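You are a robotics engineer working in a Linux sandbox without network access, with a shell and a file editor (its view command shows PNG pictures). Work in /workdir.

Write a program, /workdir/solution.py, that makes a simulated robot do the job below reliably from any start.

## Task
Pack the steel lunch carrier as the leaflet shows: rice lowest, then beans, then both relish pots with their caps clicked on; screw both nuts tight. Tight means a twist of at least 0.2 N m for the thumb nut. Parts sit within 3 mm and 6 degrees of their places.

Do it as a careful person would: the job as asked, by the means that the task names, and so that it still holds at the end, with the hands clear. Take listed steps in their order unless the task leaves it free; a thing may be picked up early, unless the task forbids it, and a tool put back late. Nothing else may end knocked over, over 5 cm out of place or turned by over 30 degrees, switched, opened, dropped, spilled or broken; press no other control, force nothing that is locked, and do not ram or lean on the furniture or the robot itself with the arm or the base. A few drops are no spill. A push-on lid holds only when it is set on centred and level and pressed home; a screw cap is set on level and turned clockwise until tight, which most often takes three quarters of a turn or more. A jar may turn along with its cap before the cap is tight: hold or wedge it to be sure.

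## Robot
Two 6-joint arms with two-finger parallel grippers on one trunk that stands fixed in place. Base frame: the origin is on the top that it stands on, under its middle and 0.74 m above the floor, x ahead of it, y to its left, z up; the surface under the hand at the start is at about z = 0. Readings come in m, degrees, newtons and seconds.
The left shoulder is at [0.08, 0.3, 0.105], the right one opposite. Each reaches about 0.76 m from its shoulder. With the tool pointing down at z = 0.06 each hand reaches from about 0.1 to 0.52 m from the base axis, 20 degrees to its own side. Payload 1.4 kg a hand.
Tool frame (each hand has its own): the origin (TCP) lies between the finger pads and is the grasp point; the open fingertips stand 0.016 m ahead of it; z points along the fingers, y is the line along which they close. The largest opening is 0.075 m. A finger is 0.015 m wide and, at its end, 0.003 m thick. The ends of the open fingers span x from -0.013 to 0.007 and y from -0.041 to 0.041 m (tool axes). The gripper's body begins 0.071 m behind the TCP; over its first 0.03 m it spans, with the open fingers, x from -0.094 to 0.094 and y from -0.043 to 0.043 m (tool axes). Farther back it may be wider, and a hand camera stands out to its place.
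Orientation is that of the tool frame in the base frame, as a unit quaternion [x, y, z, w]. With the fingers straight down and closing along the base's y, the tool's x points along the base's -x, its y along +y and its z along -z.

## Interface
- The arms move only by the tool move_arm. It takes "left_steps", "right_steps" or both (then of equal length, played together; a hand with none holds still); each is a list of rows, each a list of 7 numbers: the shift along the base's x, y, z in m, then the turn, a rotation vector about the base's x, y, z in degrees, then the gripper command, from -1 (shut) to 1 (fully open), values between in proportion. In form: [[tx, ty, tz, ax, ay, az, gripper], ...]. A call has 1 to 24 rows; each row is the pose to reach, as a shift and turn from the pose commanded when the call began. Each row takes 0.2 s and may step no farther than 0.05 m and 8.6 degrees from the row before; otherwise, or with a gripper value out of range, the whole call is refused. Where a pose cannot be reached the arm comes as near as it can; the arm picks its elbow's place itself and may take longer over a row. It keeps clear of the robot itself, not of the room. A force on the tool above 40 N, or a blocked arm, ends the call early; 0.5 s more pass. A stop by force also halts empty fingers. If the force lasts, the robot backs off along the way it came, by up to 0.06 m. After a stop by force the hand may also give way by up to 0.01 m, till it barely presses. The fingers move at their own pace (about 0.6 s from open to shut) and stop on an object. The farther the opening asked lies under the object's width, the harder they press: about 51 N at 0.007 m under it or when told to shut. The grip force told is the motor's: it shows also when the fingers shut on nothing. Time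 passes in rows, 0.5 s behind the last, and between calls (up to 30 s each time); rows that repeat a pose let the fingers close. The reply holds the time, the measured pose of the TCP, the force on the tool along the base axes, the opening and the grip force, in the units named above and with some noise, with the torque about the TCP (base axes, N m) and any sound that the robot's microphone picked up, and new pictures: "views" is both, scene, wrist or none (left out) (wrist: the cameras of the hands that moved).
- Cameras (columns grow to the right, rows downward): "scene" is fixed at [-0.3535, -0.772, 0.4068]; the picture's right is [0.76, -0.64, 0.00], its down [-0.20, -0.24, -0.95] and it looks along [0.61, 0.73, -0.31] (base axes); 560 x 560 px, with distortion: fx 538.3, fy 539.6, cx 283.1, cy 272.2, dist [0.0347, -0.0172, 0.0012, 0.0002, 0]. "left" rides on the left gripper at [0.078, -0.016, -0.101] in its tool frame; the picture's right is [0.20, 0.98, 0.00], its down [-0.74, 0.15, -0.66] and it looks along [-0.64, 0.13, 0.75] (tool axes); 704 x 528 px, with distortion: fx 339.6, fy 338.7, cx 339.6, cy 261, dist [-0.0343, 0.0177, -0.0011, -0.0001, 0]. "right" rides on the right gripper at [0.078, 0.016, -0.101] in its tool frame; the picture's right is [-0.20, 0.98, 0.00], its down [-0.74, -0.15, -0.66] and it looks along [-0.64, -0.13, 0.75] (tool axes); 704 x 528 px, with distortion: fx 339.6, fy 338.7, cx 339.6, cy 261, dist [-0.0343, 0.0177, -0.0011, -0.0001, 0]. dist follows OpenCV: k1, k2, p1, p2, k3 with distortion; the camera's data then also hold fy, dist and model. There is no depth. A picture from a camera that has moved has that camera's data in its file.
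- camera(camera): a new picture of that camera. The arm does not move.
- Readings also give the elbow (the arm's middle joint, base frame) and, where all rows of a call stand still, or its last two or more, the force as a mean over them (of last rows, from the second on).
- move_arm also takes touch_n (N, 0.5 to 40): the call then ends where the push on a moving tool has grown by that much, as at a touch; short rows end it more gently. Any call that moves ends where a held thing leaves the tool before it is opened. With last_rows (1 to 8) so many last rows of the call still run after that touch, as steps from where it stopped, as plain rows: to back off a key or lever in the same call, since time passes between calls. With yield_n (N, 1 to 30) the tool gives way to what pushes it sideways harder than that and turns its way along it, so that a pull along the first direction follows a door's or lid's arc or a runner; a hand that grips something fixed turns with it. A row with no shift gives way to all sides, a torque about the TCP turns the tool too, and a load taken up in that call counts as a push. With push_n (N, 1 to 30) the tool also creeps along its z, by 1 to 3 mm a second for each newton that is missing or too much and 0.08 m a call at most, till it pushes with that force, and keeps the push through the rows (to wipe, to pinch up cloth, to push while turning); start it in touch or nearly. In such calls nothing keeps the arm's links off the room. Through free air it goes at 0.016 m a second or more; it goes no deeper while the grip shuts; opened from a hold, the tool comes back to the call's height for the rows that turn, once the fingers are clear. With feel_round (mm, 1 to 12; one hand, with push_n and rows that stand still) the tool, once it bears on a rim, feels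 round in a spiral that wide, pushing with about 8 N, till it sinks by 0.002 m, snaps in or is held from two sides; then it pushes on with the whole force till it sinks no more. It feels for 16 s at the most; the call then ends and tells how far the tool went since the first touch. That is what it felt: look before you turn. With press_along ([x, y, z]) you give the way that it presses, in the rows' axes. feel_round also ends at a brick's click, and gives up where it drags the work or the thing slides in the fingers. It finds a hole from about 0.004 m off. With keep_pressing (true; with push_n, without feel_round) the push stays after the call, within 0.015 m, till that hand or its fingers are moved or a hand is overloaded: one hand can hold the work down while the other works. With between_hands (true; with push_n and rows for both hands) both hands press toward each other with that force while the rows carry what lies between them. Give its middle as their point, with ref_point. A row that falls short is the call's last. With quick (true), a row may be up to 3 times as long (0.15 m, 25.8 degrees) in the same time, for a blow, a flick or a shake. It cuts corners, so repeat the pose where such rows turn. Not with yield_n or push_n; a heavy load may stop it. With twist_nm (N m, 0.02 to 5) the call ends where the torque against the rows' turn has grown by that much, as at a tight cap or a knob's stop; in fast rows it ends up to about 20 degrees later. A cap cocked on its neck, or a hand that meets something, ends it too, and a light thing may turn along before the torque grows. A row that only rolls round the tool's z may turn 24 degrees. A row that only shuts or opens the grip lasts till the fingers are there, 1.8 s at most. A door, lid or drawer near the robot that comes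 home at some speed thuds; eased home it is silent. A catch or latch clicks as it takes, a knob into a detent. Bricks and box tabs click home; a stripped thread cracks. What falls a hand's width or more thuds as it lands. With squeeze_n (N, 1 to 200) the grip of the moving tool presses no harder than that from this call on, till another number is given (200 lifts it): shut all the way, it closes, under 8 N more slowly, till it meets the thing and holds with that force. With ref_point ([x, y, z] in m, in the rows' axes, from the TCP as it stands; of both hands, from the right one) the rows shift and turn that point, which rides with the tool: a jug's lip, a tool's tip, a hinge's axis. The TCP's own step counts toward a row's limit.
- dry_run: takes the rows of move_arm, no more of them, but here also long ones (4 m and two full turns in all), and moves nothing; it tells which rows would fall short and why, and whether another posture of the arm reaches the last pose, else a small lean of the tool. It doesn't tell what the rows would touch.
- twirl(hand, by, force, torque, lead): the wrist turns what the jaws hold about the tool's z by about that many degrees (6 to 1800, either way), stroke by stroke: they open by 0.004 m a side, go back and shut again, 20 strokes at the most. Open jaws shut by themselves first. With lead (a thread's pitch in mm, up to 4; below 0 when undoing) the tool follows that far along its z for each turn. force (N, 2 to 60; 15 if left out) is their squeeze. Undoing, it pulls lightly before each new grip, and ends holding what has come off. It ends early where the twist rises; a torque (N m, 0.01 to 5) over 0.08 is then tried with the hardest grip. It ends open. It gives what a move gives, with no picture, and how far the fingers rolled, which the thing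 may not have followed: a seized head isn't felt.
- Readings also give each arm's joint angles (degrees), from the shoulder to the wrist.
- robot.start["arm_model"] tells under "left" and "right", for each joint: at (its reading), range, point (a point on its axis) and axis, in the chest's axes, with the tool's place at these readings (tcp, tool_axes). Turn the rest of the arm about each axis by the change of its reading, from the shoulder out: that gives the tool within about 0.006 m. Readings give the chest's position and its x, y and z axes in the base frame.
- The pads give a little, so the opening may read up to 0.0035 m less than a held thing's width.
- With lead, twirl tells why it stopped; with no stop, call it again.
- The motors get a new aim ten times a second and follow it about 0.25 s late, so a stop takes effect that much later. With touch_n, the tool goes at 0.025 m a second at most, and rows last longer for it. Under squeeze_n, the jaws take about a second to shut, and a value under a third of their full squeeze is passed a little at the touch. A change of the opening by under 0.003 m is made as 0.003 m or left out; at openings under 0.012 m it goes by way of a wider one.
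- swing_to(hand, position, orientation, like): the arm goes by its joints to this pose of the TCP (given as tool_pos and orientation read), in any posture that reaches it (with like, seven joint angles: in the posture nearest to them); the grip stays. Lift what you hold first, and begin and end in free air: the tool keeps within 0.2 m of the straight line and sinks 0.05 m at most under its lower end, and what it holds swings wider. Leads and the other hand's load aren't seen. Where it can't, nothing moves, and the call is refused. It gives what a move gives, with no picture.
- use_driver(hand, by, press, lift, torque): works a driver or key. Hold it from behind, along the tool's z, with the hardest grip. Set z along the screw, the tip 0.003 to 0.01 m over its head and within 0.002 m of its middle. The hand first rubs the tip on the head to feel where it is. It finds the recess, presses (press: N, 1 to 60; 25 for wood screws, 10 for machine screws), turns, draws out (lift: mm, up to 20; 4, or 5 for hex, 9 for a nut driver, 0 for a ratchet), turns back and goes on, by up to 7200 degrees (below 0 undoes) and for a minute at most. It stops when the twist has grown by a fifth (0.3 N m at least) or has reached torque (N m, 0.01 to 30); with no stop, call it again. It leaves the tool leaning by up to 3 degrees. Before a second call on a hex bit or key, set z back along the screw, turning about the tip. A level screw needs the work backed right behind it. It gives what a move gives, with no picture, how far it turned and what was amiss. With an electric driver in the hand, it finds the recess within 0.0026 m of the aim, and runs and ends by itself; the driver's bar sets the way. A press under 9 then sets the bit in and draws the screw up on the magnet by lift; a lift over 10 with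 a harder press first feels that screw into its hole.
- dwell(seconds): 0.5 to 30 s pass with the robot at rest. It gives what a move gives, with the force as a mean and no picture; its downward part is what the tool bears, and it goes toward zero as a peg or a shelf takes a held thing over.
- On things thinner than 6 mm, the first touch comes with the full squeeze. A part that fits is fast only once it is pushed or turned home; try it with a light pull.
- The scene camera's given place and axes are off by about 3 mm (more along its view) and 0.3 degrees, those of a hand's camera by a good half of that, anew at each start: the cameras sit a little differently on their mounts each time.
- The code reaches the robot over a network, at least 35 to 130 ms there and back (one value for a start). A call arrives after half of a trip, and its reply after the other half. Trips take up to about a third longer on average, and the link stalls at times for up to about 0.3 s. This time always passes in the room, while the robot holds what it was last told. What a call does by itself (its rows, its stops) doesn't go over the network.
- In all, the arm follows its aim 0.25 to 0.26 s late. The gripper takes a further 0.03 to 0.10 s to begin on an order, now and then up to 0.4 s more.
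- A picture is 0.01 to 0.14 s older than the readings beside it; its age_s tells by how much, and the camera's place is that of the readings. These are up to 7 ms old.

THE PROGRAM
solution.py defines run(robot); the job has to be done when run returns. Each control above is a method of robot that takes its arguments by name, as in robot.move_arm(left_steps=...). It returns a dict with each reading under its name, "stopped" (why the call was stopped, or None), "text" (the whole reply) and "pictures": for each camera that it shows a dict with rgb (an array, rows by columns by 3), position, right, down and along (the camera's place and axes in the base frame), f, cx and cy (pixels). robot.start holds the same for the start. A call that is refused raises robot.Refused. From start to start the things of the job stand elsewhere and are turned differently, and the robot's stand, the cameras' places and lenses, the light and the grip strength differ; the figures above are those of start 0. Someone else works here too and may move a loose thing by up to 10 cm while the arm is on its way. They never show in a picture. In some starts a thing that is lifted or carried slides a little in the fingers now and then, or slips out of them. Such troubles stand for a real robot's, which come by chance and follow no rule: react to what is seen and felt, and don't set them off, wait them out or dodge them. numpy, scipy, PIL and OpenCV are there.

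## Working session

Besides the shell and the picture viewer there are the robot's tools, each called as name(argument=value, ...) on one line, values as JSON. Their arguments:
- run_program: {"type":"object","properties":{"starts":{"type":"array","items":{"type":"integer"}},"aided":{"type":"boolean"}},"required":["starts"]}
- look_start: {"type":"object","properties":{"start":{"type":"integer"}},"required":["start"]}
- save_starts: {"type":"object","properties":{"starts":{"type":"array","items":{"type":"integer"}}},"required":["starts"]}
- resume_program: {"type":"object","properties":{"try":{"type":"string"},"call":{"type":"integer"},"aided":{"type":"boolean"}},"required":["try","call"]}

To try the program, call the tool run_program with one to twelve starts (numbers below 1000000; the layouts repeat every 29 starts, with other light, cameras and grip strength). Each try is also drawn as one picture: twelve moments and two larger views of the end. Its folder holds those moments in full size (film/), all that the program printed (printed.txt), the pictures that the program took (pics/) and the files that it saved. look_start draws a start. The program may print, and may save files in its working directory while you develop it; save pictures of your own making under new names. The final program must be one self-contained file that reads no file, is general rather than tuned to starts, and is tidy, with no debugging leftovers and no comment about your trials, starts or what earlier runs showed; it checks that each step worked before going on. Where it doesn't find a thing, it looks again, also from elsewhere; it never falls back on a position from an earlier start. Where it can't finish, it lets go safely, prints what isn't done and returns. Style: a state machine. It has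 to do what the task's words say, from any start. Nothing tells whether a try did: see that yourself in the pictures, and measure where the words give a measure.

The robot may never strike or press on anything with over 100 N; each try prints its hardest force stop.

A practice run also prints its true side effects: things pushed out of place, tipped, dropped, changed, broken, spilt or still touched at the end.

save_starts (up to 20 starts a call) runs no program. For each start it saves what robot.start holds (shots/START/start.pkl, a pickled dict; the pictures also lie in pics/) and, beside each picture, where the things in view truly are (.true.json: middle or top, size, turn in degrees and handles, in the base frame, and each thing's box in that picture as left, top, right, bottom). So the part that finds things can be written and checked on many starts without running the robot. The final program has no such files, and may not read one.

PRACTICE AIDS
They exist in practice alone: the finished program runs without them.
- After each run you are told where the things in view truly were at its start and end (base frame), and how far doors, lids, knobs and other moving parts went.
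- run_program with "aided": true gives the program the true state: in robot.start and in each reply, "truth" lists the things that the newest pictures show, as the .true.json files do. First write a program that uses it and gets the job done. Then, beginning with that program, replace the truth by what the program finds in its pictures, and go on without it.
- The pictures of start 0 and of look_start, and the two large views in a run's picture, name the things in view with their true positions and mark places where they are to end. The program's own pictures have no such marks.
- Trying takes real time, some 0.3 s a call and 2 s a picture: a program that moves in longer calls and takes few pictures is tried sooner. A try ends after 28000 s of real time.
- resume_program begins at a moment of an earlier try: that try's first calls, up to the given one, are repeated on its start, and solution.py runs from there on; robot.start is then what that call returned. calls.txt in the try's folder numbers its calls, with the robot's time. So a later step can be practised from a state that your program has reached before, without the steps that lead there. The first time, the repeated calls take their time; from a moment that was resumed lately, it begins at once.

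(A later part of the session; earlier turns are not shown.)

```bash
cd /workdir/dev; cat src/a_geometry.py src/b_shapes.py
```

```text
import copy
import functools
import itertools
from dataclasses import dataclass

import cv2
import numpy as np
from scipy.spatial import ConvexHull
from scipy.spatial.transform import Rotation

DEG = np.pi / 180
X, Y, Z = np.eye(3)


# ---------------------------------------------------------------- rigid motions

def vec(*values):
    return np.array(values, float)


def norm(v):
    return np.linalg.norm(v, axis=-1)


def unit(v):
    return v / (norm(v)[..., None] + 1e-12)


def wrap(angle, period=360.0):
    return (angle + period / 2) % period - period / 2


def rotation(rotvec):
    return cv2.Rodrigues(np.asarray(rotvec, float))[0]


def rotvec(matrix):
    skew = vec(matrix[2, 1] - matrix[1, 2], matrix[0, 2] - matrix[2, 0], matrix[1, 0] - matrix[0, 1]) / 2
    angle = np.arctan2(norm(skew), (np.trace(matrix) - 1) / 2)
    return unit(skew) * angle if angle < 3 else cv2.Rodrigues(np.ascontiguousarray(matrix))[0].ravel()


def pose(position=(0, 0, 0), axes=np.eye(3)):
    T = np.eye(4)
    T[:3, :3], T[:3, 3] = axes, position
    return T


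def tidy_pose(position, axes):
    u, _, vt = np.linalg.svd(np.array(axes, float))
    return pose(position, u @ vt)


def upright(position, yaw=0.0):
    return pose(position, rotation(Z * yaw * DEG))


def inverse(T):
    return pose(-T[:3, 3] @ T[:3, :3], T[:3, :3].T)


def place(T, points):
    return np.asarray(points) @ T[:3, :3].T + T[:3, 3]


def shifted(T, shift):
    return pose(T[:3, 3] + shift, T[:3, :3])


def raised(T, height):
    return shifted(T, Z * height)


def nudged(T, twist):
    """T shifted by twist[:3] and turned about its own origin by twist[3:], along the outer axes."""
    return pose(T[:3, 3] + twist[:3], rotation(twist[3:]) @ T[:3, :3])


def between(A, B):
    """The twist that nudges A onto B."""
    return np.r_[B[:3, 3] - A[:3, 3], rotvec(B[:3, :3] @ A[:3, :3].T)]


def turned_about(point, rotvec_):
    R = rotation(rotvec_)
    return pose(point - R @ point, R)


def yaw_of(T):
    return np.arctan2(T[1, 0], T[0, 0]) / DEG


def tilt_of(T):
    return np.arccos(np.clip(T[2, 2], -1, 1)) / DEG


def heading(v):
    return np.arctan2(v[1], v[0]) / DEG


def picture_pose(picture):
    return tidy_pose(vec(*picture["position"]) * 1000, np.transpose([picture[axis] for axis in ("right", "down", "along")]))


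def read_pose(reply, side):
    return pose(vec(*reply[side + "_tool_pos"]) * 1000, Rotation.from_quat(reply[side + "_orientation"]).as_matrix())


def hand_pose(position, yaw=0.0, pitch=0.0):
    """Fingers down, the camera looking toward yaw; pitch swings the fingers that way too."""
    return pose(position, rotation(Z * yaw * DEG) @ rotation(Y * (180 - pitch) * DEG))


# ---------------------------------------------------------------- arm kinematics

class Chain:
    """One arm's joints, and the calibration that turns motor readings into true poses.

    The calibration holds six joint offsets, a shift and a turn of the arm's foot,
    and a shift and a turn of the camera on its mount.
    """

    SPREAD = np.r_[vec(.7, .5, .5, 6, 3, 3) * DEG, 25, 12, 12, vec(.3, .3, .1) * DEG, .5, .5, .5, vec(.2, .2, .2) * DEG]
    FOOT_PITCH = -0.55 * DEG

    def __init__(self, start, side):
        model = start["arm_model"][side]
        self.real = [i for i, (low, high) in enumerate(model["range"]) if high > low]
        chest = vec(*start["chest position"])
        self.at = np.array(model["at"])[self.real] * DEG
        self.low, self.high = np.array(model["range"])[self.real].T * DEG
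        self.points = (np.array(model["point"])[self.real] + chest) * 1000
        self.axes = unit(np.array(model["axis"])[self.real])
        self.tool = tidy_pose((chest + model["tcp"]) * 1000, np.transpose(model["tool_axes"]))
        self.foot = self.points[0] * vec(1, 1, 0)
        self.mount = inverse(self.tool) @ picture_pose(start["pictures"][side])
        self.calibration = np.zeros(18)

    @staticmethod
    def bend(q):
        """How the joints give under the arm's own weight."""
        return vec(0, 0.3 * np.sin(q[1]), 0.55, 1.25 * np.sin(q[1:4].sum()), 0.95 * np.cos(q[4]), 0) * DEG

    def forward(self, q, true=True):
        """The tool's pose, with the joints' axes and a point on each."""
        T = np.eye(4)
        if true:
            q = q + self.bend(q) + self.calibration[:6]
            T = shifted(turned_about(self.foot, self.calibration[9:12] + Y * self.FOOT_PITCH), self.calibration[6:9])
        axes, points = self.axes.copy(), self.points.copy()
        for i in range(6):
            axes[i], points[i] = T[:3, :3] @ axes[i], place(T, points[i])
            T = T @ turned_about(self.points[i], self.axes[i] * (q[i] - self.at[i]))
        return T @ self.tool, axes, points

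    def tool_pose(self, q, true=True):
        return self.forward(q, true)[0]

    @staticmethod
    def jacobian(point, axes, points):
        return np.r_[np.cross(axes, point - points).T, axes.T]

    def solve(self, goal, q, true=True):
        """Joint angles for a tool pose, heedless of the limits; None where it is out of reach."""
        weight = vec(1, 1, 1, 200, 200, 200)
        for _ in range(30):
            T, axes, points = self.forward(q, true)
            error = between(T, goal) * weight
            if norm(error) < 0.01:
                return q
            J = self.jacobian(T[:3, 3], axes, points) * weight[:, None]
            step = np.linalg.solve(J.T @ J + np.eye(6), J.T @ error)
            q = q + step / max(1, np.abs(step).max() / 0.5)
        return None

    def margin(self, q):
        """Degrees left to the nearest joint limit."""
        return -np.inf if q is None else min((q - self.low).min(), (self.high - q).min()) / DEG

    @property
    def camera_on_tool(self):
        return nudged(self.mount, self.calibration[12:])

    def camera_pose(self, q):
        return self.tool_pose(q) @ self.camera_on_tool

    def camera_jacobian(self, q):
        """How the calibration nudges the camera."""
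        T, axes, points = self.forward(q)
        eye = place(T, self.mount[:3, 3])
        J = np.zeros((6, 18))
        J[:, :6] = self.jacobian(eye, axes, points)
        J[:3, 6:9] = np.eye(3)
        J[:, 9:12] = self.jacobian(eye, np.eye(3), self.foot)
        J[:3, 12:15] = J[3:, 15:] = T[:3, :3]
        return J


# ---------------------------------------------------------------- outlines
# An outline has a row for each sample: point, tangent, the way it faces, tone and tube radius.
# The inside lies left of the tangent; the tone is the colour step from outside to inside.

ANY = vec(0, 0, 0)
BRIGHT = unit(vec(1, 1, 1))
STEEL = unit(vec(1, 0, 0.6))
WHITE = unit(vec(0.5, 0.3, 1))
ORANGE = unit(vec(1, 0, -1))
RED = unit(vec(0.6, -1, -0.4))
BLUE = unit(vec(-1, -0.2, 0.7))
BLACK = unit(vec(0, -1, -0.3))
NEAR, FAR = (1, 0), (-1, 0)


def samples(points, tangents, tone, swell=0.0, facing=ANY):
    columns = [np.broadcast_to(column, (len(points), 3)) for column in (points, tangents, facing, tone)]
    return np.column_stack(columns + [np.full(len(points), float(swell))])


def ring(radius, z, tone, count, facing=(0, 0), x=0.0, y=0.0, swell=0.0, arc=(0, 360)):
    """A level circle, seen where the way given by facing (outward, upward) points toward the eye."""
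    angles = (arc[0] + (np.arange(count) + 0.5) / count * (arc[1] - arc[0])) * DEG
    out = np.c_[np.cos(angles), np.sin(angles), np.zeros(count)]
    return samples(vec(x, y, z) + radius * out, np.cross(Z, out), tone, swell, facing[0] * out + facing[1] * Z)


def line(a, b, tone, count, swell=0.0, facing=ANY):
    a, b = vec(*a), vec(*b)
    return samples(a + (b - a) * (np.arange(count)[:, None] + 0.5) / count, unit(b - a), tone, swell, facing)


def shaft(a, b, radius, tone, count):
    return np.vstack([line(a, b, tone, count, radius), line(b, a, tone, count, radius)])


def join(*outlines):
    return np.vstack(outlines)


def moved(outline, T):
    return np.c_[place(T, outline[:, :3]), outline[:, 3:6] @ T[:3, :3].T, outline[:, 6:9] @ T[:3, :3].T, outline[:, 9:]]


def lens(half_width, half_height, z, swell, count):
    """An upright ellipse in the plane of x and z, with a round edge."""
    cos, sin = (f((np.arange(count) + 0.5) / count * 2 * np.pi)[:, None] for f in (np.cos, np.sin))
    across, up = X * (half_width - swell), Z * (half_height - swell)
    face = samples(Z * z + across * cos + up * sin, unit(up * cos - across * sin), ANY, swell, -Y)
    return join(face, moved(face, upright((0, 0, 0), 180)))


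def drum(radius, bottom, top, tone, count, x=0.0, y=0.0):
    """The silhouette of an upright cylinder, seen from above."""
    return join(ring(radius, bottom, tone, count, NEAR, x, y), ring(radius, top, tone, count, FAR, x, y),
                shaft((x, y, bottom), (x, y, top), radius, tone, int(count * (top - bottom) / (6 * radius)) + 1))


def box(xs, ys, zs):
    return np.array(list(itertools.product(xs, ys, zs)), float)


def plate(half_length, half_width, corner, middle, tone, spacing):
    """The top edge of a flat plate with round corners."""
    pieces = []
    for quarter, (along, across) in enumerate([(half_length, half_width), (half_width, half_length)] * 2):
        side = line((corner - along, -across, 0), (along - corner, -across, 0), tone, round(2 * along / spacing))
        bend = ring(corner, 0, tone, round(1.6 * corner / spacing), x=along - corner, y=corner - across, arc=(-90, 0))
        points, tangents = (join(side, bend)[:, i:i + 3] @ rotation(Z * quarter * np.pi / 2).T for i in (0, 3))
        pieces.append(samples(points + middle, tangents, tone))
    return join(*pieces)


# ---------------------------------------------------------------- the parts
# Each stands on its origin; x runs along its ears, rods, holes or flat side.

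@dataclass(eq=False)
class Part:
    """A kind of thing. Its round body hides what lies behind; after a turn by period it looks the same.

    The foot holds outlines that show only while it is lifted; unseen holds beads that have no outline;
    screens are boxes, as middle and half size, in its other pieces that hide things.
    """

    name: str
    outline: np.ndarray
    radius: float = 0.0
    height: float = 0.0
    period: float = 0.0
    hollow: bool = False
    least: float = 0.55
    foot: tuple = ()
    unseen: tuple = ()
    screens: tuple = ()

    def beads(self):
        """Small balls along its edges, as rows of middle and radius."""
        beads = np.vstack([np.c_[self.outline[:, :3], np.abs(self.outline[:, 12])], *self.unseen])
        return beads[beads[:, 3] < 10]

    def planes(self):
        """Planes that enclose it."""
        normals = unit(np.vstack([ring(1, 0, ANY, 24, arc=(-7.5, 352.5))[:, :3], Z, -Z]))
        reach = (self.outline[:, :3] @ normals.T + np.abs(self.outline[:, 12:])).max(0)
        return np.c_[normals, -np.r_[reach[:-1], 0]]


SIDES = (-1, 1)
ROD_X, ROD_TOP = 64.0, 168.0
PLATE_TOP = 6.0
SOCKET_X, SOCKET_Y, SOCKET_TOP = 30.0, 71.8, 45.4
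RIM_RADIUS, RIM_TOP = 49.1, 45.3
EAR_BOTTOM = 27.0
SEAT_X, SEAT_TOP = 22.5, 3.0
TIER, LID_SEAT, CAP_SEAT, BAR_SEAT = 48.0, 35.0, 17.6, 150.0
THREAD_START, NUT_SEAT, THREAD_LEAD = 162.0, 155.8, 1.0
BOARD_TOP = 8.0


RIM = join(ring(RIM_RADIUS, 44.5, STEEL, 80, swell=1.2), ring(RIM_RADIUS, 44.5, -WHITE, 80, swell=-1.2))
EARS = join(*[join(ring(7.8, 38.9, ANY, 20, FAR, side * ROD_X, arc=(-50 - 90 * side, 230 - 90 * side)),
                   ring(7.8, EAR_BOTTOM, ANY, 20, NEAR, side * ROD_X, arc=(-50 - 90 * side, 230 - 90 * side)),
                   ring(3.72, 38.9, -BRIGHT, 18, x=side * ROD_X)) for side in SIDES])


def tin_part(name, band):
    outline = join(ring(49.33, 44.5, ANY, 80, (-1, 0.1), swell=0.87), ring(48.1, 44.9, ANY, 80, (1, -0.1)), EARS,
                   ring(50.15, 6.9, band, 40, (1, -0.15)), ring(50.15, 18.8, -band, 40, (1, -0.15)),
                   ring(47.7, 2.2, ANY, 40, (1, -0.3), swell=2.5), shaft((0, 0, 20), (0, 0, 42), 50, ANY, 5))
    return Part(name, outline, 47.3, 44.5, 180, hollow=True, least=0.5,
                screens=[((side * ROD_X, 0, 33), (5.2, 5.2, 5.4)) for side in SIDES])


def cutlery_part(name, tone, head):
    neck = [line((side * 3.2, 0, 82), (side * 3.2, 0, 96), ANY, 4) for side in SIDES]
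    return Part(name, join(shaft((0, 0, 44), (0, 0, 74), 4.8, tone, 14), ring(3.6, 76.4, tone, 16, FAR, swell=1), *neck, head), period=180,
                foot=(shaft((0, 0, 5), (0, 0, 44), 4.8, ANY, 10), ring(1.4, 3.4, ANY, 24, NEAR, swell=3.4)),
                unseen=[(0, 0, z, 4.8) for z in range(5, 44, 6)])


RICE = tin_part("rice tin", unit(vec(1, 0.3, -1)))
BEANS = tin_part("bean tin", RED)
RELISH = tin_part("relish tin", unit(vec(-0.3, -1, 0.7)))
TINS = (RICE, BEANS, RELISH)
LID = Part("lid", join(ring(52.13, 11.9, STEEL, 80), ring(44.4, 11.9, ANY, 60), drum(8.9, 0.8, 10.4, -BRIGHT, 20)),
           51.3, 11.3, hollow=True)
POT = Part("relish pot", join(ring(13.8, 24.5, RED, 36), ring(19, 0, WHITE, 36, NEAR), shaft((0, 0, 0), (0, 0, 17), 19, WHITE, 5),
                              ring(19, 17.6, WHITE, 36, (1, 0.4)), ring(16.3, 23.4, WHITE, 36, (-1, -0.4))), 15, 22)
CAP = Part("cap", drum(18.9, 0, 8.7, ORANGE, 44), 18, 8)
NUT = Part("thumb nut", join(drum(12.7, 4, 16, BLACK, 36), ring(2.9, 16, -BRIGHT, 14)), 11, 15, least=0.45)
BAR = Part("carrying bar", join(plate(75, 10.1, 0, (0, 0, 5.1), STEEL, 5.3), shaft((-18, 0, 39.4), (18, 0, 39.4), 6.6, BLACK, 8),
                                *[ring(3.58, 5.1, -STEEL, 14, x=side * ROD_X) for side in SIDES]), period=180,
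           unseen=[(side * 24, 0, z, 4) for side in SIDES for z in range(8, 40, 4)],
           screens=[((0, 0, 2.5), (74.5, 9.6, 2.2)), ((0, 0, 39.4), (18, 4.6, 4.6)), *[((side * 24, 0, 22), (3, 3, 18)) for side in SIDES]])
SPOON = cutlery_part("spoon", RED, lens(15, 22.6, 118.5, 1.1, 32))
FORK = cutlery_part("fork", BLUE, join(line((-10, 0, 108.4), (10, 0, 108.4), ANY, 6), *[
    join(shaft((side * 9.8, 0, 99), (side * 9.8, 0, 137), 1.3, ANY, 8), line((side * 4, 0, 98.3), (side * 10, 0, 98.3), ANY, 3))
    for side in SIDES]))
CUTLERY = (SPOON, FORK)
FRAME = Part("frame", join(plate(80, 70.5, 20.7, (0, 14.1, 5.1), ANY, 6.1), *[
    join(drum(8.06, 5.1, SOCKET_TOP, tone, 16, side * SOCKET_X, SOCKET_Y),
         ring(5.16, SOCKET_TOP, -BRIGHT, 14, x=side * SOCKET_X, y=SOCKET_Y),
         shaft((side * ROD_X, 0, 6), (side * ROD_X, 0, 126), 2.95, ANY, 20),
         shaft((side * ROD_X, 0, 126), (side * ROD_X, 0, 155), 2.95, ANY, 12),
         shaft((side * ROD_X, 0, 157), (side * ROD_X, 0, ROD_TOP - 1), 2.8, ANY, 4))
    for side, tone in zip(SIDES, (RED, BLUE))]), period=360)


# ---------------------------------------------------------------- the hand

def hand_bodies(width):
    """Corners of the convex pieces of the hand that its own camera sees."""
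    bodies = [box((-98, 6), (-49, 49), (-100, -69)), box((-98, 14), (-26, 26), (-100, -68))]
    levels = [box((back, 7.5), (0, thick), (z,)) for z, back, thick in
              ((15, -7, 2), (-14, -35, 6.5), (-33, -59, 15.5), (-48, -96, 24), (-70, -98, 25))]
    for side, piece in itertools.product(SIDES, zip(levels, levels[1:])):
        bodies.append((np.vstack(piece) + Y * width / 2) * vec(1, side, 1))
    return bodies


@functools.cache
def hand_hulls(width, camera_y):
    """The bounding planes of all pieces of the hand, its wrist and its camera."""
    mount = [box((-76, -12), (-32, 32), (-190, -100)), box((64, 92), (camera_y - 14, camera_y + 14), (-117, -86)),
             np.vstack([box((-14,), (-10, 10), (-126, -104)), box((66,), (camera_y - 9, camera_y + 9), (-120, -100))])]
    return [np.unique(ConvexHull(corners).equations.round(4), axis=0) for corners in hand_bodies(width) + mount]


def finger_outline(width, camera_side):
    pieces = []
    for side in SIDES:
        edges = [((6.4, 7.0, -9.1), (6.2, 3.0, 13.9), 10), ((6.5, 20.9, -44.1), (6.4, 8.0, -13.1), 20),
                 ((-11.4, -0.2, 7.9), (-47.7, 2.1, -32.1), 22), ((4.4, 0.9, 17.3), (4.4, 0.3, 17.3), 3),
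                 ((4.4, 26.5, -57.1), (4.4, 26.4, -52.1), 6) if side == camera_side else
                 ((5.4, 24.1, -65.1), (5.4, 24.0, -51.1), 12)]
        for a, b, count in edges:
            ends = [(vec(*end) + Y * width / 2) * vec(1, side, 1) for end in (a, b)]
            pieces.append(line(*ends[::side], -BRIGHT, count))
    return join(*pieces)
```

```bash
cd /workdir/dev; cat src/c_vision.py src/d_arm.py
```

```text
# ---------------------------------------------------------------- pictures

class View:
    """One picture of a hand camera, with the arm's joints when it was taken."""

    def __init__(self, picture, chain, q, width):
        rgb = picture["rgb"].astype(np.float32)
        self.image = cv2.GaussianBlur(rgb / max(np.percentile(rgb, 90), 30.0), (0, 0), 0.8).astype(np.float32)
        self.focal = vec(picture["f"], picture.get("fy", picture["f"]))
        self.middle = vec(picture["cx"], picture["cy"])
        self.dist = vec(*picture.get("dist", np.zeros(5)))
        self.chain, self.q, self.width = chain, q, width
        self.slack, self.anchor, self.spread = np.zeros(6), np.zeros(6), VIEW_SLACK
        self.blockers = []
        self.update()
        self.clear = np.zeros(rgb.shape[:2], np.uint8)
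        self.clear[5:-5, 5:-5] = 1

    def update(self):
        self.pose = nudged(self.chain.camera_pose(self.q), self.slack)
        self.eye = self.pose[:3, 3]

    @property
    def tool(self):
        return self.pose @ inverse(self.chain.camera_on_tool)

    def project(self, points):
        local = (points - self.eye) @ self.pose[:3, :3]
        depth = np.maximum(local[..., 2], 1.0)
        x, y = local[..., 0] / depth, local[..., 1] / depth
        k1, k2, p1, p2, _ = self.dist
        r2 = np.minimum(x * x + y * y, 4.0)
        gain = 1 + r2 * (k1 + r2 * k2)
        return np.stack([x * gain + 2 * p1 * x * y + p2 * (r2 + 2 * x * x),
                         y * gain + 2 * p2 * x * y + p1 * (r2 + 2 * y * y)], -1) * self.focal + self.middle

    def hide(self, corners, margin=5):
        """Disregard what lies behind the convex body with these corners."""
        hull = cv2.convexHull(np.clip(self.project(corners), -5000, 5000).astype(np.int32))
        cv2.fillConvexPoly(self.clear, hull, 0)
        cv2.polylines(self.clear, [hull], True, 0, 2 * margin)

    def hide_hand(self):
        for corners in hand_bodies(self.width):
            self.hide(place(self.tool, corners))
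        return self

    def lookup(self, table, pixels):
        rows, columns = self.clear.shape
        return table[np.clip(pixels[..., 1] + 0.5, 0, rows - 1).astype(int),
                     np.clip(pixels[..., 0] + 0.5, 0, columns - 1).astype(int)]

    def unblocked(self, points):
        hidden = np.zeros(len(points), bool)
        for thing in self.blockers:
            hidden |= thing.hides(self.eye, points)
        return ~hidden

    def trace(self, outline, T, shifts=0.0):
        """An outline's points at pose T, their pixels, the outward normals there, and which are in sight."""
        points = place(T, outline[:, 0:3]) + shifts
        ray = points - self.eye
        outward = np.cross(ray, outline[:, 3:6] @ T[:3, :3].T)
        gap, swell = norm(outward), outline[:, 12]
        bulge = swell / np.sqrt(np.maximum(1 - (swell / (gap + 1e-9)) ** 2, 0.1))
        outward = unit(outward)
        points = points + outward * bulge[..., None]
        pixels = self.project(points)
        along = unit(self.project(points + outline[:, 3:6] @ T[:3, :3].T * 0.1) - pixels)
        normals = along[..., ::-1] * vec(-1, 1)
        facing = outline[:, 6:9] @ T[:3, :3].T
        seen = (self.lookup(self.clear, pixels) > 0) & ((facing * ray).sum(-1) <= -swell * norm(facing))
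        return points, pixels, normals, seen & (gap > 0.15 * norm(ray))

    def measure(self, outline, T, reach):
        """Seek each edge within reach pixels: the points, how far outward the edges lie, their normals and weights."""
        points, pixels, normals, seen = self.trace(outline, T)
        seen &= self.unblocked(points)
        points, pixels, normals, tone = points[seen], pixels[seen], normals[seen], outline[seen, 9:12]
        if not len(points):
            return points, np.zeros(0), normals, np.zeros(0)
        steps = np.arange(-reach - 1.5, reach + 1.6, 0.5)
        profile = 0
        for aside in (-1.2, 0, 1.2):
            where = (pixels + aside * normals[:, ::-1] * vec(1, -1))[:, None] + normals[:, None] * steps[:, None]
            profile = profile + cv2.remap(self.image, where.astype(np.float32), None, cv2.INTER_LINEAR,
                                          borderMode=cv2.BORDER_REPLICATE) / 3
        steps, strength = steps[2:-2], toned(profile[:, :-4] - profile[:, 4:], tone[:, None])
        left, middle, right = strength[:, :-2], strength[:, 1:-1], strength[:, 2:]
        merit = middle * (middle > left) * (middle >= right) * np.exp(-(steps[1:-1] / reach) ** 2)
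        best = (np.arange(len(points)), merit.argmax(1))
        left, middle, right = left[best], middle[best], right[best]
        offsets = steps[1:-1][best[1]] + np.clip((right - left) / (4 * np.maximum(2 * middle - left - right, 1e-6)), -1, 1)
        return points, offsets, normals, np.clip((middle - 0.02) / 0.06, 0, 1) * (merit[best] > 0)


def toned(difference, tone):
    """How well a colour step from outside to inside agrees with a tone; without a tone any step counts."""
    return np.where(norm(tone) > 0, (difference * tone).sum(-1), norm(difference))


# ---------------------------------------------------------------- finding and fitting things

def leeway(aside, up, tilt, turn):
    return vec(aside, aside, up, tilt * DEG, tilt * DEG, turn * DEG)


STANDING = leeway(100, 0.3, 0.1, 10)
VIEW_SLACK = leeway(0.25, 0.25, 0.08, 0.08)


class Thing:
    """A part at a pose; spread tells how far a fit may shift it from the expected pose, and turn it about its pivot."""

    def __init__(self, part, T, spread=STANDING):
        self.part, self.outline = part, part.outline
        self.expect(T, spread)

    def expect(self, T, spread, pivot=(0, 0, 0)):
        self.pose, self.expected, self.spread, self.pivot = T, T, spread, pose(pivot)

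    @property
    def strain(self):
        return between(self.expected @ self.pivot, self.pose @ self.pivot)

    @property
    def at(self):
        return self.pose[:3, 3]

    def hides(self, eye, points):
        """Which points it keeps from the eye; into a hollow body the eye sees from above."""
        radius, height = self.part.radius, self.part.height
        eye, points = (place(inverse(self.pose), p) for p in (eye, points))
        rays = points - eye
        top, bottom = ((z - eye[2]) / (rays[:, 2] + 1e-9) for z in (height, 0))
        enters, leaves = np.clip(np.sort([top, bottom], axis=0), 0, 1)
        nearest = np.clip(-rays[:, :2] @ eye[:2] / (norm(rays[:, :2]) ** 2 + 1e-9), enters, leaves)
        through = (leaves > enters) & (norm(eye[:2] + nearest[:, None] * rays[:, :2]) < radius)
        inside = (norm(points[:, :2]) < 0.9 * radius) & (points[:, 2] > 0) & (norm(eye[:2] + top[:, None] * rays[:, :2]) < radius)
        hidden = through & ~(inside & self.part.hollow)
        for middle, half in self.part.screens:
            enters, leaves = np.sort([(vec(*middle) + side * vec(*half) - eye) / (rays + 1e-9) for side in SIDES], axis=0)
            hidden |= np.maximum(enters.max(1), 0) < np.minimum(leaves.min(1), 1)
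        return hidden


def match(views, outline, T, shifts, blur):
    """For each shift of pose T: how much of the outline shows within blur mm in the pictures, from -1 to 1."""
    total = count = 0
    for view in views:
        points, pixels, normals, seen = view.trace(outline, T, shifts[:, None])
        across = normals * (blur * view.focal[0] / norm(points - view.eye))[..., None]
        inside, outside = (view.lookup(view.image, pixels + side * across) for side in SIDES)
        step = toned(inside - outside, outline[:, 9:12]) / (0.05 + 0.03 * (inside + outside).sum(-1))
        total, count = total + (np.clip(step, -1, 1) * seen).sum(1), count + seen.sum(1)
    return total / np.maximum(count, 0.5 * len(outline))


def search(views, outline, around, reach, pitch, yaws=(0,), apart=20, most=1):
    """The best poses, level with the pose around and within reach of it, each with its match."""
    xs, ys = (np.arange(-(r // pitch), r // pitch + 1) * pitch for r in np.broadcast_to(reach, 2))
    shifts = np.array([(x, y, 0.0) for x in xs for y in ys])
    poses = [nudged(around, vec(0, 0, 0, 0, 0, yaw * DEG)) for yaw in yaws]
    blocks = np.array_split(shifts, 1 + len(shifts) * len(outline) // 100000)
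    scores = np.array([np.concatenate([match(views, outline, T, block, 0.7 * pitch) for block in blocks]) for T in poses])
    found = []
    while len(found) < most and scores.max() > 0:
        turn, shift = np.unravel_index(scores.argmax(), scores.shape)
        found.append((shifted(poses[turn], shifts[shift]), scores[turn, shift]))
        scores[:, norm(shifts - shifts[shift]) < apart] = 0
    return found


def edge_terms(view, thing, reach):
    """Edge offsets in pixels, their weights, and how nudging the thing and the camera moves the outline."""
    points, offsets, normals, weights = view.measure(thing.outline, thing.pose, reach)
    pixels = view.project(points)
    slope = np.stack([((view.project(points + 0.1 * axis) - pixels) * normals).sum(-1) for axis in np.eye(3)], -1) / 0.1
    pivot = (thing.pose @ thing.pivot)[:3, 3]
    return offsets, weights, np.c_[slope, np.cross(points - pivot, slope), -slope, -np.cross(points - view.eye, slope)]


def adjust(sightings, reaches=(6, 4, 3, 2, 2), chains=()):
    """Fit the things of all (view, thing) pairs to their edges, and with them these arms' calibration."""
    views = list(dict.fromkeys(view for view, _ in sightings))
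    things = list(dict.fromkeys(thing for _, thing in sightings))
    owners = views + things + list(chains)
    spreads = [owner.spread for owner in views + things] + [chain.SPREAD for chain in chains]
    ends = np.cumsum([len(spread) for spread in spreads])
    slots = {owner: np.arange(end - len(spread), end) for owner, spread, end in zip(owners, spreads, ends)}
    stiffness = np.concatenate(spreads) ** -2.0
    for reach in reaches:
        strain = np.concatenate([view.slack - view.anchor for view in views] + [thing.strain for thing in things]
                                + [chain.calibration for chain in chains])
        mounts = {view: view.chain.camera_jacobian(view.q) for view in views if view.chain in chains}
        terms = []
        for view, thing in sightings:
            offsets, weights, J = edge_terms(view, thing, reach)
            index = np.r_[slots[thing], slots[view]]
            if view in mounts:
                J, index = np.c_[J, J[:, 6:] @ mounts[view]], np.r_[index, slots[view.chain]]
            terms.append((offsets, weights, J, index))
        step = np.zeros(len(strain))
        for scale in reach * vec(1, 0.5, 0.25, 0.2):
            H, g = np.diag(stiffness), -stiffness * strain
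            for offsets, weights, J, index in terms:
                weighted = J.T * weights / (1 + ((offsets - J @ step[index]) / scale) ** 2) ** 2
                H[np.ix_(index, index)] += weighted @ J
                g[index] += weighted @ offsets
            step = np.linalg.solve(H, g)
        for chain in chains:
            chain.calibration = chain.calibration + step[slots[chain]]
        for thing in things:
            thing.pose = nudged(thing.pose @ thing.pivot, step[slots[thing]]) @ inverse(thing.pivot)
        for view in views:
            view.slack = view.slack + step[slots[view]]
            view.update()


def fit(views, thing, reaches=(6, 4, 3, 2, 2)):
    adjust([(view, thing) for view in views], reaches)
    return support(views, thing)


def tally(views, thing):
    """How many samples of a thing's outline lie on edges, and how many are in sight."""
    hits = [weights * (np.abs(offsets) < 1) for _, offsets, _, weights in
            (view.measure(thing.outline, thing.pose, 3) for view in views)]
    return sum(map(np.sum, hits)), sum(map(len, hits))


def support(views, thing):
    """The share of a thing's outline in sight that lies on edges."""
    hits, count = tally(views, thing)
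    return hits / max(count, 0.3 * len(thing.outline))


def find_mount(view):
    """Set a chain's camera mount from where the open fingers show in its picture."""
    chain = view.chain
    outline = finger_outline(view.width, np.sign(chain.mount[1, 3]))
    fingers = Thing(Part("fingers", outline), view.tool, leeway(3, 3, 0.25, 0.25))
    if fit([view], fingers, (16, 12, 8, 5, 3, 2)) > 0.5:
        chain.mount = inverse(fingers.pose) @ view.pose
    view.slack = np.zeros(6)
    view.update()


def fit_alone(view, thing, reaches):
    """Fit a thing to a view whose own pose is settled."""
    settled = copy.copy(view)
    settled.anchor, settled.spread = view.slack, VIEW_SLACK / 100
    return fit([settled], thing, reaches)


# ---------------------------------------------------------------- moving an arm

class Trouble(Exception):
    """A step did not work."""


class Lost(Trouble):
    """The step's thing is not where it was thought to be."""


class CarrierLost(Trouble):
    """The carrier is not where it was thought to be."""


class Stuck(Trouble):
    """The load does not go into its place."""


class Arm:
    """Moves a hand through true poses, making up for the joints' friction and give.

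    The trim is what the last picture showed the calibration to be off by, there. The joints are
    springs, so the hand exerts a force (to bear a load or to press) by being aimed beside its pose.
    """

    DRAG = vec(0.16, 0.22, 0.17, 0.21, 0.18, 0.17) * DEG
    PLAY = vec(0.12, 0, 0, 0, 0, 0) * DEG
    STIFFNESS = vec(80, 80, 80, 10, 10, 10) * 1000
    RAMP = 1.2 * DEG
    OPEN = 75.0
    BERTHS = (vec(12, 8, 12, 0), vec(6, 4, 8, 0), vec(2, 2, 5, 0))
    POST = np.array([(0, 0, z, 26) for z in range(0, 300, 20)])

    def __init__(self, robot, side):
        self.robot, self.side = robot, side
        self.chain = Chain(robot.start, side)
        self.q, self.heard = self.chain.at, ""
        self.read(robot.start)
        self.opening = self.OPEN
        self.sag, self.trim = np.zeros(6), np.eye(4)
        self.force, self.force_point = np.zeros(3), np.zeros(3)
        self.load, self.hold, self.widths = None, np.eye(4), (0, 0)
        self.take_stand()

    def read(self, reply):
        joints = vec(*reply[self.side + "_joint angles"])[self.chain.real] * DEG
        exact = self.chain.solve(read_pose(reply, self.side), joints, true=False)
        self.motors = joints if exact is None else exact
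        self.q = np.clip(self.q, self.motors - self.PLAY, self.motors + self.PLAY)
        self.width = reply[self.side + "_width"] * 1000
        self.twist = reply[self.side + "_torque"][2]
        self.heard += reply.get("heard", "")
        self.reply = reply

    def take_stand(self):
        self.command = self.chain.tool_pose(self.motors, true=False)
        self.aim, self.way, self.lean = self.q, np.zeros(6), np.zeros(6)

    @property
    def pose(self):
        return self.trim @ self.chain.tool_pose(self.q)

    def give(self, q):
        """How far the joints must be aimed beside q for the hand to exert its force."""
        T, axes, points = self.chain.forward(q)
        return self.force @ self.chain.jacobian(place(T, self.force_point), axes, points)[:3] / self.STIFFNESS

    def solve(self, T):
        """Joint angles for a pose, found from a posture that faces its wrist."""
        facing = heading(place(T, (-44, 0, -180)) - self.chain.foot)
        swing, roll = vec(facing, wrap(facing - heading(T[:3, 1]) + 90)) * np.sign(self.chain.axes[0, 2])
        return self.chain.solve(T, vec(swing, 0, 80, 70, 90, roll) * DEG)

    def margin(self, *poses):
        return min(self.chain.margin(self.solve(T)) for T in poses)

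    def leaned(self, T, margin=3.0):
        """The pose, with the fingers leaning outward as far as the joints need."""
        axis = unit(np.cross(T[:3, 3] - self.chain.foot, Z))
        leans = [nudged(T, np.r_[0, 0, 0, axis * lean * DEG]) for lean in range(0, 40, 2)]
        return next((lean for lean in leans if self.margin(lean) > margin), T)

    @staticmethod
    def strides(twist, step):
        return int(max(norm(twist[:3]) / step, norm(twist[3:]) / (min(step, 24) / 4 * DEG))) + 1

    def plan(self, poses, q, step=30.0):
        """Joint angles along straight lines through the poses; None where one is out of reach."""
        path, start = [], self.chain.tool_pose(q)
        for goal in (inverse(self.trim) @ T for T in poses):
            twist = between(start, goal)
            count = self.strides(twist, step)
            for i in range(1, count + 1):
                q = self.chain.solve(nudged(start, twist * i / count), q)
                if self.chain.margin(q) < 0.3:
                    return None
                path.append(q)
            start = goal
        return path

    def rows(self, commands):
        twists = [between(self.command, T) for T in commands]
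        return {self.side + "_steps": [[*map(float, np.r_[twist[:3] / 1000, twist[3:] / DEG]), 2 * self.opening / self.OPEN - 1]
                                       for twist in twists]}

    def send(self, commands, **options):
        """Run rows; tells whether they all ran."""
        self.read(self.robot.move_arm(**self.rows(commands), **options))
        self.command = commands[-1]
        stopped = self.reply["stopped"] or next((key for key in self.reply if "out of reach" in key), "")
        if stopped:
            self.take_stand()
        if self.load and not self.opening and ("left the tool" in stopped or not self.widths[0] <= self.width <= self.widths[1]):
            raise Lost(f"the {self.load.part.name} is not in the fingers")
        return not stopped

    def play(self, path, touching=False, **options):
        """Play joint angles as rows; tells whether they all ran. In touch with something the sag is not learnt."""
        self.way, commands = self.way * touching, [self.command]
        for q in path:
            self.way = np.clip(self.way + (q - self.aim) / (0.1 * DEG), -1, 1)
            change = self.give(q) - self.lean
            self.aim, self.lean = q, self.lean + change / max(1, np.abs(change).max() / self.RAMP)
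            twist = between(commands[-1], self.chain.tool_pose(q + self.sag + self.lean + (self.DRAG + self.PLAY) * self.way, true=False))
            count = int(max(norm(twist[:3]) / 45, norm(twist[3:]) / (8 * DEG))) + 1
            commands += [nudged(commands[-1], twist * i / count) for i in range(1, count + 1)]
        if not all(self.send(commands[first:first + 24], **options) for first in range(1, len(commands), 24)):
            return False
        if not touching:
            error = self.aim - self.q
            self.sag = np.clip(self.sag + error * np.interp(np.abs(error) / DEG, (0.15, 0.6), (0.4, 0.9)), -2 * DEG, 2 * DEG)
            self.aim = self.q
        return True

    def move(self, *poses, step=30.0, touching=False, **options):
        """Go along straight lines; only a move in touch with something may be stopped, and tells whether it ran."""
        path = self.plan(poses, self.aim, step)
        if path is None:
            raise Trouble(f"the {self.side} arm cannot reach there")
        return self.follow(path + path[-1:], touching, **options)

    def follow(self, path, touching=False, **options):
        ran = self.play(path, touching, **options)
        if not (ran or touching):
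            raise Trouble(f"the {self.side} arm was stopped on its way")
        return ran

    def miss(self, goal, points=((0, 0, 0),)):
        """How far these points of the tool are from where the goal has them."""
        return place(self.pose, points) - place(goal, points)

    def settle(self, goal, within=0.7, points=((0, 0, 0),), tries=6):
        for _ in range(tries):
            if norm(self.miss(goal, points) * vec(1, 1, 0.6)).max() < within:
                break
            self.move(goal, step=15)

    def press(self, force, point):
        """Stay where the hand is, and exert this force at a point of the tool."""
        self.force, self.force_point = force, point
        rows = int(np.abs(self.give(self.q) - self.lean).max() / self.RAMP) + 3
        return self.play([self.q] * rows, touching=True)

    def relax(self):
        self.press(np.zeros(3), self.force_point)

    def grip(self, opening, **options):
        self.opening = opening
        self.send([self.command] * 2, **options)

    def look(self):
        self.read(self.robot.dwell(seconds=0.5))
        picture = self.robot.camera(camera=self.side)["pictures"][self.side]
        view = View(picture, self.chain, self.q, self.width).hide_hand()
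        view.slack = between(view.pose, self.trim @ view.pose)
        view.update()
        return view

    def room(self, q):
        """The gap that the robot, going by its motors, reckons between the hand and its own body."""
        T, _, joints = self.chain.forward(q, true=False)
        balls = np.array([(-36, 0, -128, 38), (77, 1.5 * self.chain.mount[1, 3], -99, 10)] + [
            (x, side * y, z, radius) for side in SIDES for x, y, z, radius in ((-10, 52, -59, 9), (-44, 36, -75, 21), (-3, 30, -11, 1))])
        body = np.vstack([np.c_[np.linspace(joints[1], joints[2], 12), [58] + 11 * [43]], np.r_[joints[0], 50], self.POST])
        return (norm(place(T, balls[:, :3])[:, None] - body[:, :3]) - balls[:, 3:] - body[:, 3]).min()

    def allows(self, T):
        """Whether the robot itself would take the hand to this pose."""
        q = self.solve(T)
        if self.room(q) > 12:
            return True
        way = [self.chain.tool_pose(stop, true=False) for stop in np.linspace(self.q, q, 5)[1:]]
        return "fall short" not in self.robot.dry_run(**self.rows(way))["text"]

    def clearance(self, T, opening, obstacles, hold=None):
        """The least gap between the obstacles and the hand at pose T, with its load if that is held at hold."""
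        points = place(inverse(T), obstacles[:, :3])
        near = norm(points - vec(-10, 0, -50)) < 200
        bodies = [(points[near], planes) for planes in hand_hulls(round(opening), round(self.chain.mount[1, 3]))]
        if hold is not None:
            bodies.append((place(inverse(hold), points[near]), self.load.part.planes))
        return min(((inner @ planes[:, :3].T + planes[:, 3]).max(1) - obstacles[near, 3]).min(initial=50) for inner, planes in bodies)

    def gaps(self, T, q, obstacles):
        """How far the hand and its load keep from the obstacles, the robot's body, the board, and a tilt that spills."""
        lowest, tilt = place(T, box((-7, 7), (-40, 40), (15,)))[:, 2].min(), 0
        if self.load:
            lowest = min(lowest, place(T @ self.hold, self.load.part.beads[:, :3])[:, 2].min())
            tilt = tilt_of(T @ self.hold) * (1 if self.load.part in (POT, *TINS) else 0.4)
        clearance = self.clearance(T, max(self.width, self.opening), obstacles, self.hold if self.load else None)
        return vec(clearance, self.room(q), lowest - BOARD_TOP, 25 - tilt)

    def swing(self, first, last):
        """Joint angles evenly between two postures."""
        poses = [self.chain.tool_pose(q) for q in np.linspace(first, last, 6)]
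        count = max(self.strides(5 * between(a, b), 12) for a, b in zip(poses, poses[1:]))
        return list(np.linspace(first, last, count + 1))

    def exits(self, q, free):
        """The free ways from a posture up and outward, each with its cost."""
        T, found = self.chain.tool_pose(q), [(0, [q])]
        outward = unit((T[:3, 3] - self.chain.foot) * vec(1, 1, 0))
        for out, rise in itertools.product((0, 20, 45), (15, 30, 50, 80, 110, 140, 170, 200)):
            way = T[2, 3] + rise < 290 and self.plan([self.leaned(shifted(T, Z * rise + outward * out))], q, 12)
            if way and all(map(free, way)):
                found.append((rise + out, [q] + way))
        return found

    def travel(self, goal, obstacles):
        """Go to a pose by the shortest free way: out of the present pose, round the arm's foot, and in to the goal."""
        self.trim = np.eye(4)
        last = self.solve(goal)
        if self.chain.margin(last) < 0.3:
            raise Trouble(f"the {self.side} arm cannot reach there")
        ends = [(T, self.gaps(T, q, obstacles)) for T, q in ((self.pose, self.q), (goal, last))]

        def keeps(berth, q):
            T = self.chain.tool_pose(q)
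            needed = [gaps - 2 + 0.3 * max(0, norm((T - end)[:2, 3]) - 15) for end, gaps in ends]
            return (self.gaps(T, q, obstacles) >= np.min(needed + [berth], 0)).all()

        def ways(free):
            yield [self.q], [last]
            pairs = itertools.product(self.exits(self.q, free), self.exits(last, free))
            for (_, out), (_, back) in sorted(pairs, key=lambda pair: pair[0][0] + pair[1][0]):
                yield out, back

        for berth in self.BERTHS:
            free = functools.partial(keeps, berth)
            for out, back in ways(free):
                across = self.swing(out[-1], back[-1])
                if all(free(q) for first in range(4) for q in across[first::4]):
                    say('  narrow', berth) if berth[0] < 10 else 0  #D
                    return self.follow([q for leg in (out, across, back[::-1]) for q in leg[:0:-2][::-1]] + [last])
        raise Trouble(f"the {self.side} arm has no free way there")
```

```bash
cd /workdir/dev; cat src/e_survey.py src/f_world.py src/g_grips.py
```

```text
# ---------------------------------------------------------------- spotting things and calibrating on them

def thinned(outline, count):
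    return outline[::max(1, len(outline) // count)]


def spot(views, part, around, reach, most=1, turn=16):
    """Standing things of this part within reach and turn of the pose around, the best supported first."""
    if part in TINS:
        rims = search(views, RIM[::3], around, reach, 3, apart=30, most=most + 4)
        guesses = [guess for T, _ in rims for guess in search(views, join(RIM[::4], EARS), T, 2, 2, np.arange(-87, 90, 3))]
    else:
        yaws = np.arange(-turn, turn + 1, 4) if part.period else (0,)
        guesses = search(views, thinned(part.outline, 60), around, reach, 3, yaws, most=most + 2)
    found = {}
    for T, _ in guesses:
        thing = Thing(part, T)
        quality = fit(views, thing, (8, 6, 4, 3, 2, 2))
        if quality > part.least and all(norm(thing.at - other.at) > 18 or quality > found[other] for other in found):
            found = {other: q for other, q in found.items() if norm(thing.at - other.at) > 18} | {thing: quality}
    return sorted(found, key=found.get, reverse=True)[:most]


def tin_likeness(views, tin):
    """How much a tin looks like the rice, bean and relish tin, by its filling and by its band."""
    band = ring(50.2, 13, ANY, 60, NEAR)
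    filling = place(tin.pose, join(*[ring(radius, 33, ANY, radius) for radius in (10, 20, 30)])[:, :3])
    inside, outside = [np.ones((1, 3))], [np.ones((1, 3))]
    for view in views:
        points, pixels, _, seen = view.trace(band, tin.pose)
        seen &= (unit(view.eye - points) * (band[:, 6:9] @ tin.pose[:3, :3].T)).sum(-1) > 0.2
        outside.append(view.lookup(view.image, pixels[seen & view.unblocked(points)]))
        pixels = view.project(filling[~tin.hides(view.eye, filling)])
        inside.append(view.lookup(view.image, pixels[view.lookup(view.clear, pixels) > 0]))
    red = np.median(unit(np.vstack(inside)) @ (X - Y))
    blue = np.median(unit(np.vstack(outside)) @ (Z - X))
    return dict(zip(TINS, (0.0, red - 0.22, blue - 0.1)))


def first_sight(view, part, around, reach, most):
    """Things of this part in an uncalibrated arm's picture; the wrist's offset is tried out, then fitted."""
    chain, trials = view.chain, []
    for offset in (0, -3, 3, -6, 6, -9, 9):
        chain.calibration = np.eye(18)[3] * offset * DEG
        view.update()
        found = search([view], thinned(part.outline, 50), around, reach, 3.5, apart=40, most=most)
        trials.append((sum(score for _, score in found), chain.calibration, found))
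    _, chain.calibration, found = max(trials, key=lambda trial: trial[0])
    view.update()
    things = [Thing(part, T) for T, score in found if score > 0.5 * found[0][1]]
    calibrate([view], things, (12, 10, 8, 6, 4, 3, 2), 0)
    return [thing for thing in things if support([view], thing) > part.least]


def line_up(view, things):
    """Shift a new view so that the known things fall on their images."""
    shifts = np.array([(x, y, 0.0) for x in range(-21, 22, 3) for y in range(-21, 22, 3)])
    scores = sum(match([view], thinned(thing.outline, 60), thing.pose, shifts, 2.5) for thing in things)
    if np.max(scores) > 0.4:
        view.slack[:3] -= shifts[np.argmax(scores)]
        view.update()


def calibrate(views, things, reaches=(3, 2, 2), least=0.45):
    """Fit the arms' calibration and the things to all pictures in which these show where they are thought to be."""
    sightings = [(view, thing) for view in views for thing in things if support([view], thing) >= least]
    if sightings:
        adjust(sightings, reaches, list(dict.fromkeys(view.chain for view, _ in sightings)))
    for view in views:
        view.update()


# ---------------------------------------------------------------- what is known of the room

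class World:
    """Both arms, and the things they have seen."""

    VIEWPOINTS = {
        "left": [((210, 314, 130), 0, 0), ((230, 400, 110), 35, 5), ((300, 290, 120), -70, 15), ((200, 200, 130), -20, 0),
                 ((300, 330, 120), 70, -10), ((330, 400, 130), 0, 0), ((330, 200, 130), -20, 0), ((170, 380, 150), 20, 15)],
        "right": [((200, -290, 130), 0, 0), ((210, -370, 100), -10, 0), ((220, -270, 130), 50, 0), ((270, -310, 190), -10, 15),
                  ((220, -300, 130), -60, 10), ((200, -220, 150), 20, 0), ((240, -420, 180), -20, 5)]}
    FRAME_VIEWS = {"left": [((220, 60, 205), -65, 15), ((240, -10, 205), -90, 25), ((250, 130, 170), -80, 5)],
                   "right": [((220, -220, 205), 70, 15), ((170, -110, 205), 25, 15), ((190, -190, 205), 45, 15)]}
    AREAS = {"left": upright((270, 314, BOARD_TOP)), "right": upright((250, -320, BOARD_TOP), 90)}
    MIDDLE = upright((230, -80, 0), -90)
    STOCK = {"left": {LID: 3, RICE: 3}, "right": {CAP: 2, POT: 2, NUT: 2, BAR: 1, SPOON: 1, FORK: 1}}

    def __init__(self, robot):
        self.left, self.right = Arm(robot, "left"), Arm(robot, "right")
        for arm in (self.left, self.right):
            find_mount(View(robot.start["pictures"][arm.side], arm.chain, arm.q, arm.width))
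        self.forget(0)

    def forget(self, attempt):
        """Begin a survey afresh; each new attempt looks from somewhat other places."""
        self.things, self.packed, self.surveys, self.floors, self.frame = [], [], {}, {}, None
        self.shift = place(upright((0, 0, 15), 130 * attempt), 25 * X) * bool(attempt)

    def obstacles(self, *but):
        clouds = [np.c_[place(thing.pose, thing.part.beads[:, :3]), thing.part.beads[:, 3]] for thing in self.things if thing not in but]
        return np.vstack([np.zeros((0, 4))] + clouds)

    def go(self, arm, goal):
        arm.travel(goal, self.obstacles(arm.load))

    def look(self, arm):
        view = arm.look()
        view.blockers = self.things
        return view

    def look_from(self, arm, viewpoint):
        self.go(arm, arm.leaned(shifted(hand_pose(*viewpoint), self.shift)))
        return self.look(arm)

    def survey(self, arm, reach):
        """Find the things on this arm's side, and calibrate the arm on them."""
        stock, area, views, found = self.STOCK[arm.side], self.AREAS[arm.side], [], []
        for number, viewpoint in enumerate(self.VIEWPOINTS[arm.side]):
            if number >= 3 and len(found) == sum(stock.values()):
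                break
            view = self.look_from(arm, viewpoint)
            views.append(view)
            if found:
                line_up(view, found)
                calibrate(views, found, (8, 6, 4, 3, 2), 0.15)
            else:
                found = first_sight(view, next(iter(stock)), area, reach, 3)
            for part, count in stock.items():
                lacking = count - sum(thing.part is part for thing in found)
                if lacking > 0:
                    fresh = [new for new in spot([view], part, area, reach, count) if all(norm(new.at - old.at) > 20 for old in found)]
                    found += fresh[:lacking]
            self.things += [thing for thing in found if thing not in self.things]
            calibrate(views, found)
        if len(found) < sum(stock.values()):
            raise Trouble(f"not all parts were found on the {arm.side}")
        self.surveys[arm] = views, found
        self.floors[arm] = cv2.convexHull(np.array([thing.at[:2] for thing in found], np.float32))
        return views, found

    def survey_board(self):
        views, found = self.survey(self.left, (180, 230))
        tins = [thing for thing in found if thing.part in TINS]
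        likeness = [tin_likeness([view for view in views if support([view], tin) > 0.4], tin) for tin in tins]
        parts = max(itertools.permutations(TINS), key=lambda order: sum(like[part] for like, part in zip(likeness, order)))
        for tin, part in zip(tins, parts):
            tin.part, tin.outline = part, part.outline

    def survey_tray(self):
        self.survey(self.right, (150, 170))

    def survey_frame(self, arm):
        """Find the frame, and tie this arm's calibration to it."""
        views, found = self.surveys[arm]
        frame, sightings = None, 0
        for viewpoint in self.FRAME_VIEWS[arm.side]:
            view = self.look_from(arm, viewpoint)
            for seen in spot([view], FRAME, frame.pose if frame else self.MIDDLE, 9 if frame else 110, turn=4 if frame else 28):
                frame = frame or seen
                view.slack[:3] += frame.at - seen.at
                view.update()
                views.append(view)
                sightings += 1
            if sightings == 2:
                break
        if frame is None:
            raise Trouble("the frame was not found")
        calibrate(views, found + [frame], (6, 4, 3, 2, 2), 0.3)
        if self.frame:
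            frame.expected, frame.spread = self.frame.pose, leeway(0.2, 0.2, 0.1, 0.1)
            calibrate(views, found + [frame])
        else:
            self.frame = frame
            self.things.append(frame)
            self.packed.append(frame)


# ---------------------------------------------------------------- choosing a grip

def pinch(point, yaw, pitch, floor):
    """The hand that pinches a part at point, with its fingertips at the height floor."""
    return hand_pose(point, yaw, pitch) @ pose((0, 0, (point[2] - floor - 16.5) / np.cos(pitch * DEG)))


@dataclass
class Grip:
    """Where and how a part is held: the opening before, the widths while held, and its weight."""

    spots: list
    floor: float
    pitches: tuple
    opening: float
    widths: tuple
    weight: float
    squeeze: float = 200.0
    lift: float = 30.0

    def hands(self, pitches=()):
        return [pinch(point, yaw, pitch, self.floor) for pitch in pitches or self.pitches for point, yaw in self.spots]


def wall_grip(weight):
    spots = [(place(upright((0, 0, 41), side * turn), -side * Y * RIM_RADIUS), side * turn)
             for turn in (12, -12, 24) for side in (1, -1)]
    return Grip(spots, 36, (28, 34, 40), 18, (0.6, 6), weight)


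GRIPS = {RICE: wall_grip(2.5), BEANS: wall_grip(2.5), RELISH: wall_grip(1.2),
         LID: Grip([(Z * 6.5, 0)], 2.2, (12, 20, 28, 35), 30, (13, 20), 0.5),
         POT: Grip([(Z * 12, 0)], 8, (0, 5, 35, 30, 40), 45, (33, 40), 0.3, squeeze=25),
         CAP: Grip([(Z * 5.5, 0)], 2, (8, 3, 32, 26), 45, (33, 40), 0.05, squeeze=20),
         BAR: Grip([((-7, 0, 39.4), 0)], 27, (28, 20, 35), 28, (9, 16), 0.9),
         NUT: Grip([(Z * 11, 0)], 4, (20, 16, 24, 12), 33, (21, 28), 0.1, squeeze=30),
         SPOON: Grip([(Z * 120, 0)], 110, (15, 8, 22), 18, (0.3, 12), 0.2, lift=45),
         FORK: Grip([(Z * 120, 0)], 110, (15, 22, 30, 8), 18, (0.3, 12), 0.2, lift=45)}
UPRIGHT_PITCHES = (0, -12, -22)


def ease(arm, grip, T, obstacles, heights):
    """How far a hand pose, raised to these heights, keeps from the joints' limits, the robot's body and the obstacles."""
    least = 9.0
    for height in heights:
        q = arm.solve(raised(T, height))
        least = min(least, arm.chain.margin(q))
        if least < -6:
            return -np.inf
        gaps = [arm.clearance(raised(T, height), opening, obstacles) for opening in (grip.opening, np.mean(grip.widths))]
        least = min(least, arm.room(q) - 2, 1.5 * min(gaps))
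    return least - abs(q[5]) / 4


def turns(arm, part, T, hand, obstacles, heights=(0, 30)):
    """The turns that leave a part at pose T the same, each with its ease for this hand pose, the easiest first."""
    poses = [T @ upright((0, 0, 0), turn) for turn in np.arange(0, 360, part.period or 8)]
    rated = [(ease(arm, GRIPS[part], turned @ hand, obstacles, heights), turned) for turned in poses]
    return sorted(rated, key=lambda option: -option[0])


def suited_hands(arm, part, T, obstacles, heights):
    """The hand poses that suit a part's goal nearly as well as any does, the best first."""
    rated = [(min(turns(arm, part, T, hand, obstacles, heights)[0][0], 5.5), hand) for hand in GRIPS[part].hands()]
    rated.sort(key=lambda option: -option[0])
    say('  suited', [(round(e, 1), round(180 - tilt_of(h))) for e, h in rated[:5]])  #D
    return [hand for rating, hand in rated if rating > max(rated[0][0] - 1.5, -2)]


def first_grasp(arm, things, hands, obstacles, failed):
    """A thing, turned as it is to be taken, and the first of these hand poses with which the arm gets at it."""
    def fresh(T):
        return all(norm(between(T, old) * vec(1, 1, 1, 60, 60, 60)) > 6 for old in failed)

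    options = []
    for hand, thing in itertools.product(hands, things):
        rated = turns(arm, thing.part, thing.pose, hand, obstacles(thing), (0, GRIPS[thing.part].lift))
        options += [(rating, thing, T, hand) for rating, T in rated if fresh(T @ hand)][:3]
        if any(option[0] > 5.5 for option in options):
            break
    for rating, thing, T, hand in sorted(options, key=lambda option: -option[0])[:8]:
        if rating > 0 and arm.allows(T @ hand):
            say('  grasp', thing.part.name, rating, T[:3, 3], 'pitch', 180 - tilt_of(hand), 'yaw', wrap(heading((T @ hand)[:3, 1]) - 90))  #D
            thing.pose = T
            return thing, hand
    return None


def widest_arc(arm, nut, hand, obstacles):
    """The first and last yaw of the longest clockwise stroke with this hand pose, for a nut that ends at this point."""
    def free(yaw):
        return ease(arm, GRIPS[NUT], upright(nut, yaw) @ hand, obstacles, (-1, 14)) > 2.5

    run = max([list(run) for usable, run in itertools.groupby(range(220, -140, -5), free) if usable], key=len, default=[])
    if len(run) < 8:
        raise Trouble("the hand has no room to turn the nut")
    spare = max(len(run) - 25, 0) // 2
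    return run[spare], run[-1 - spare]
```

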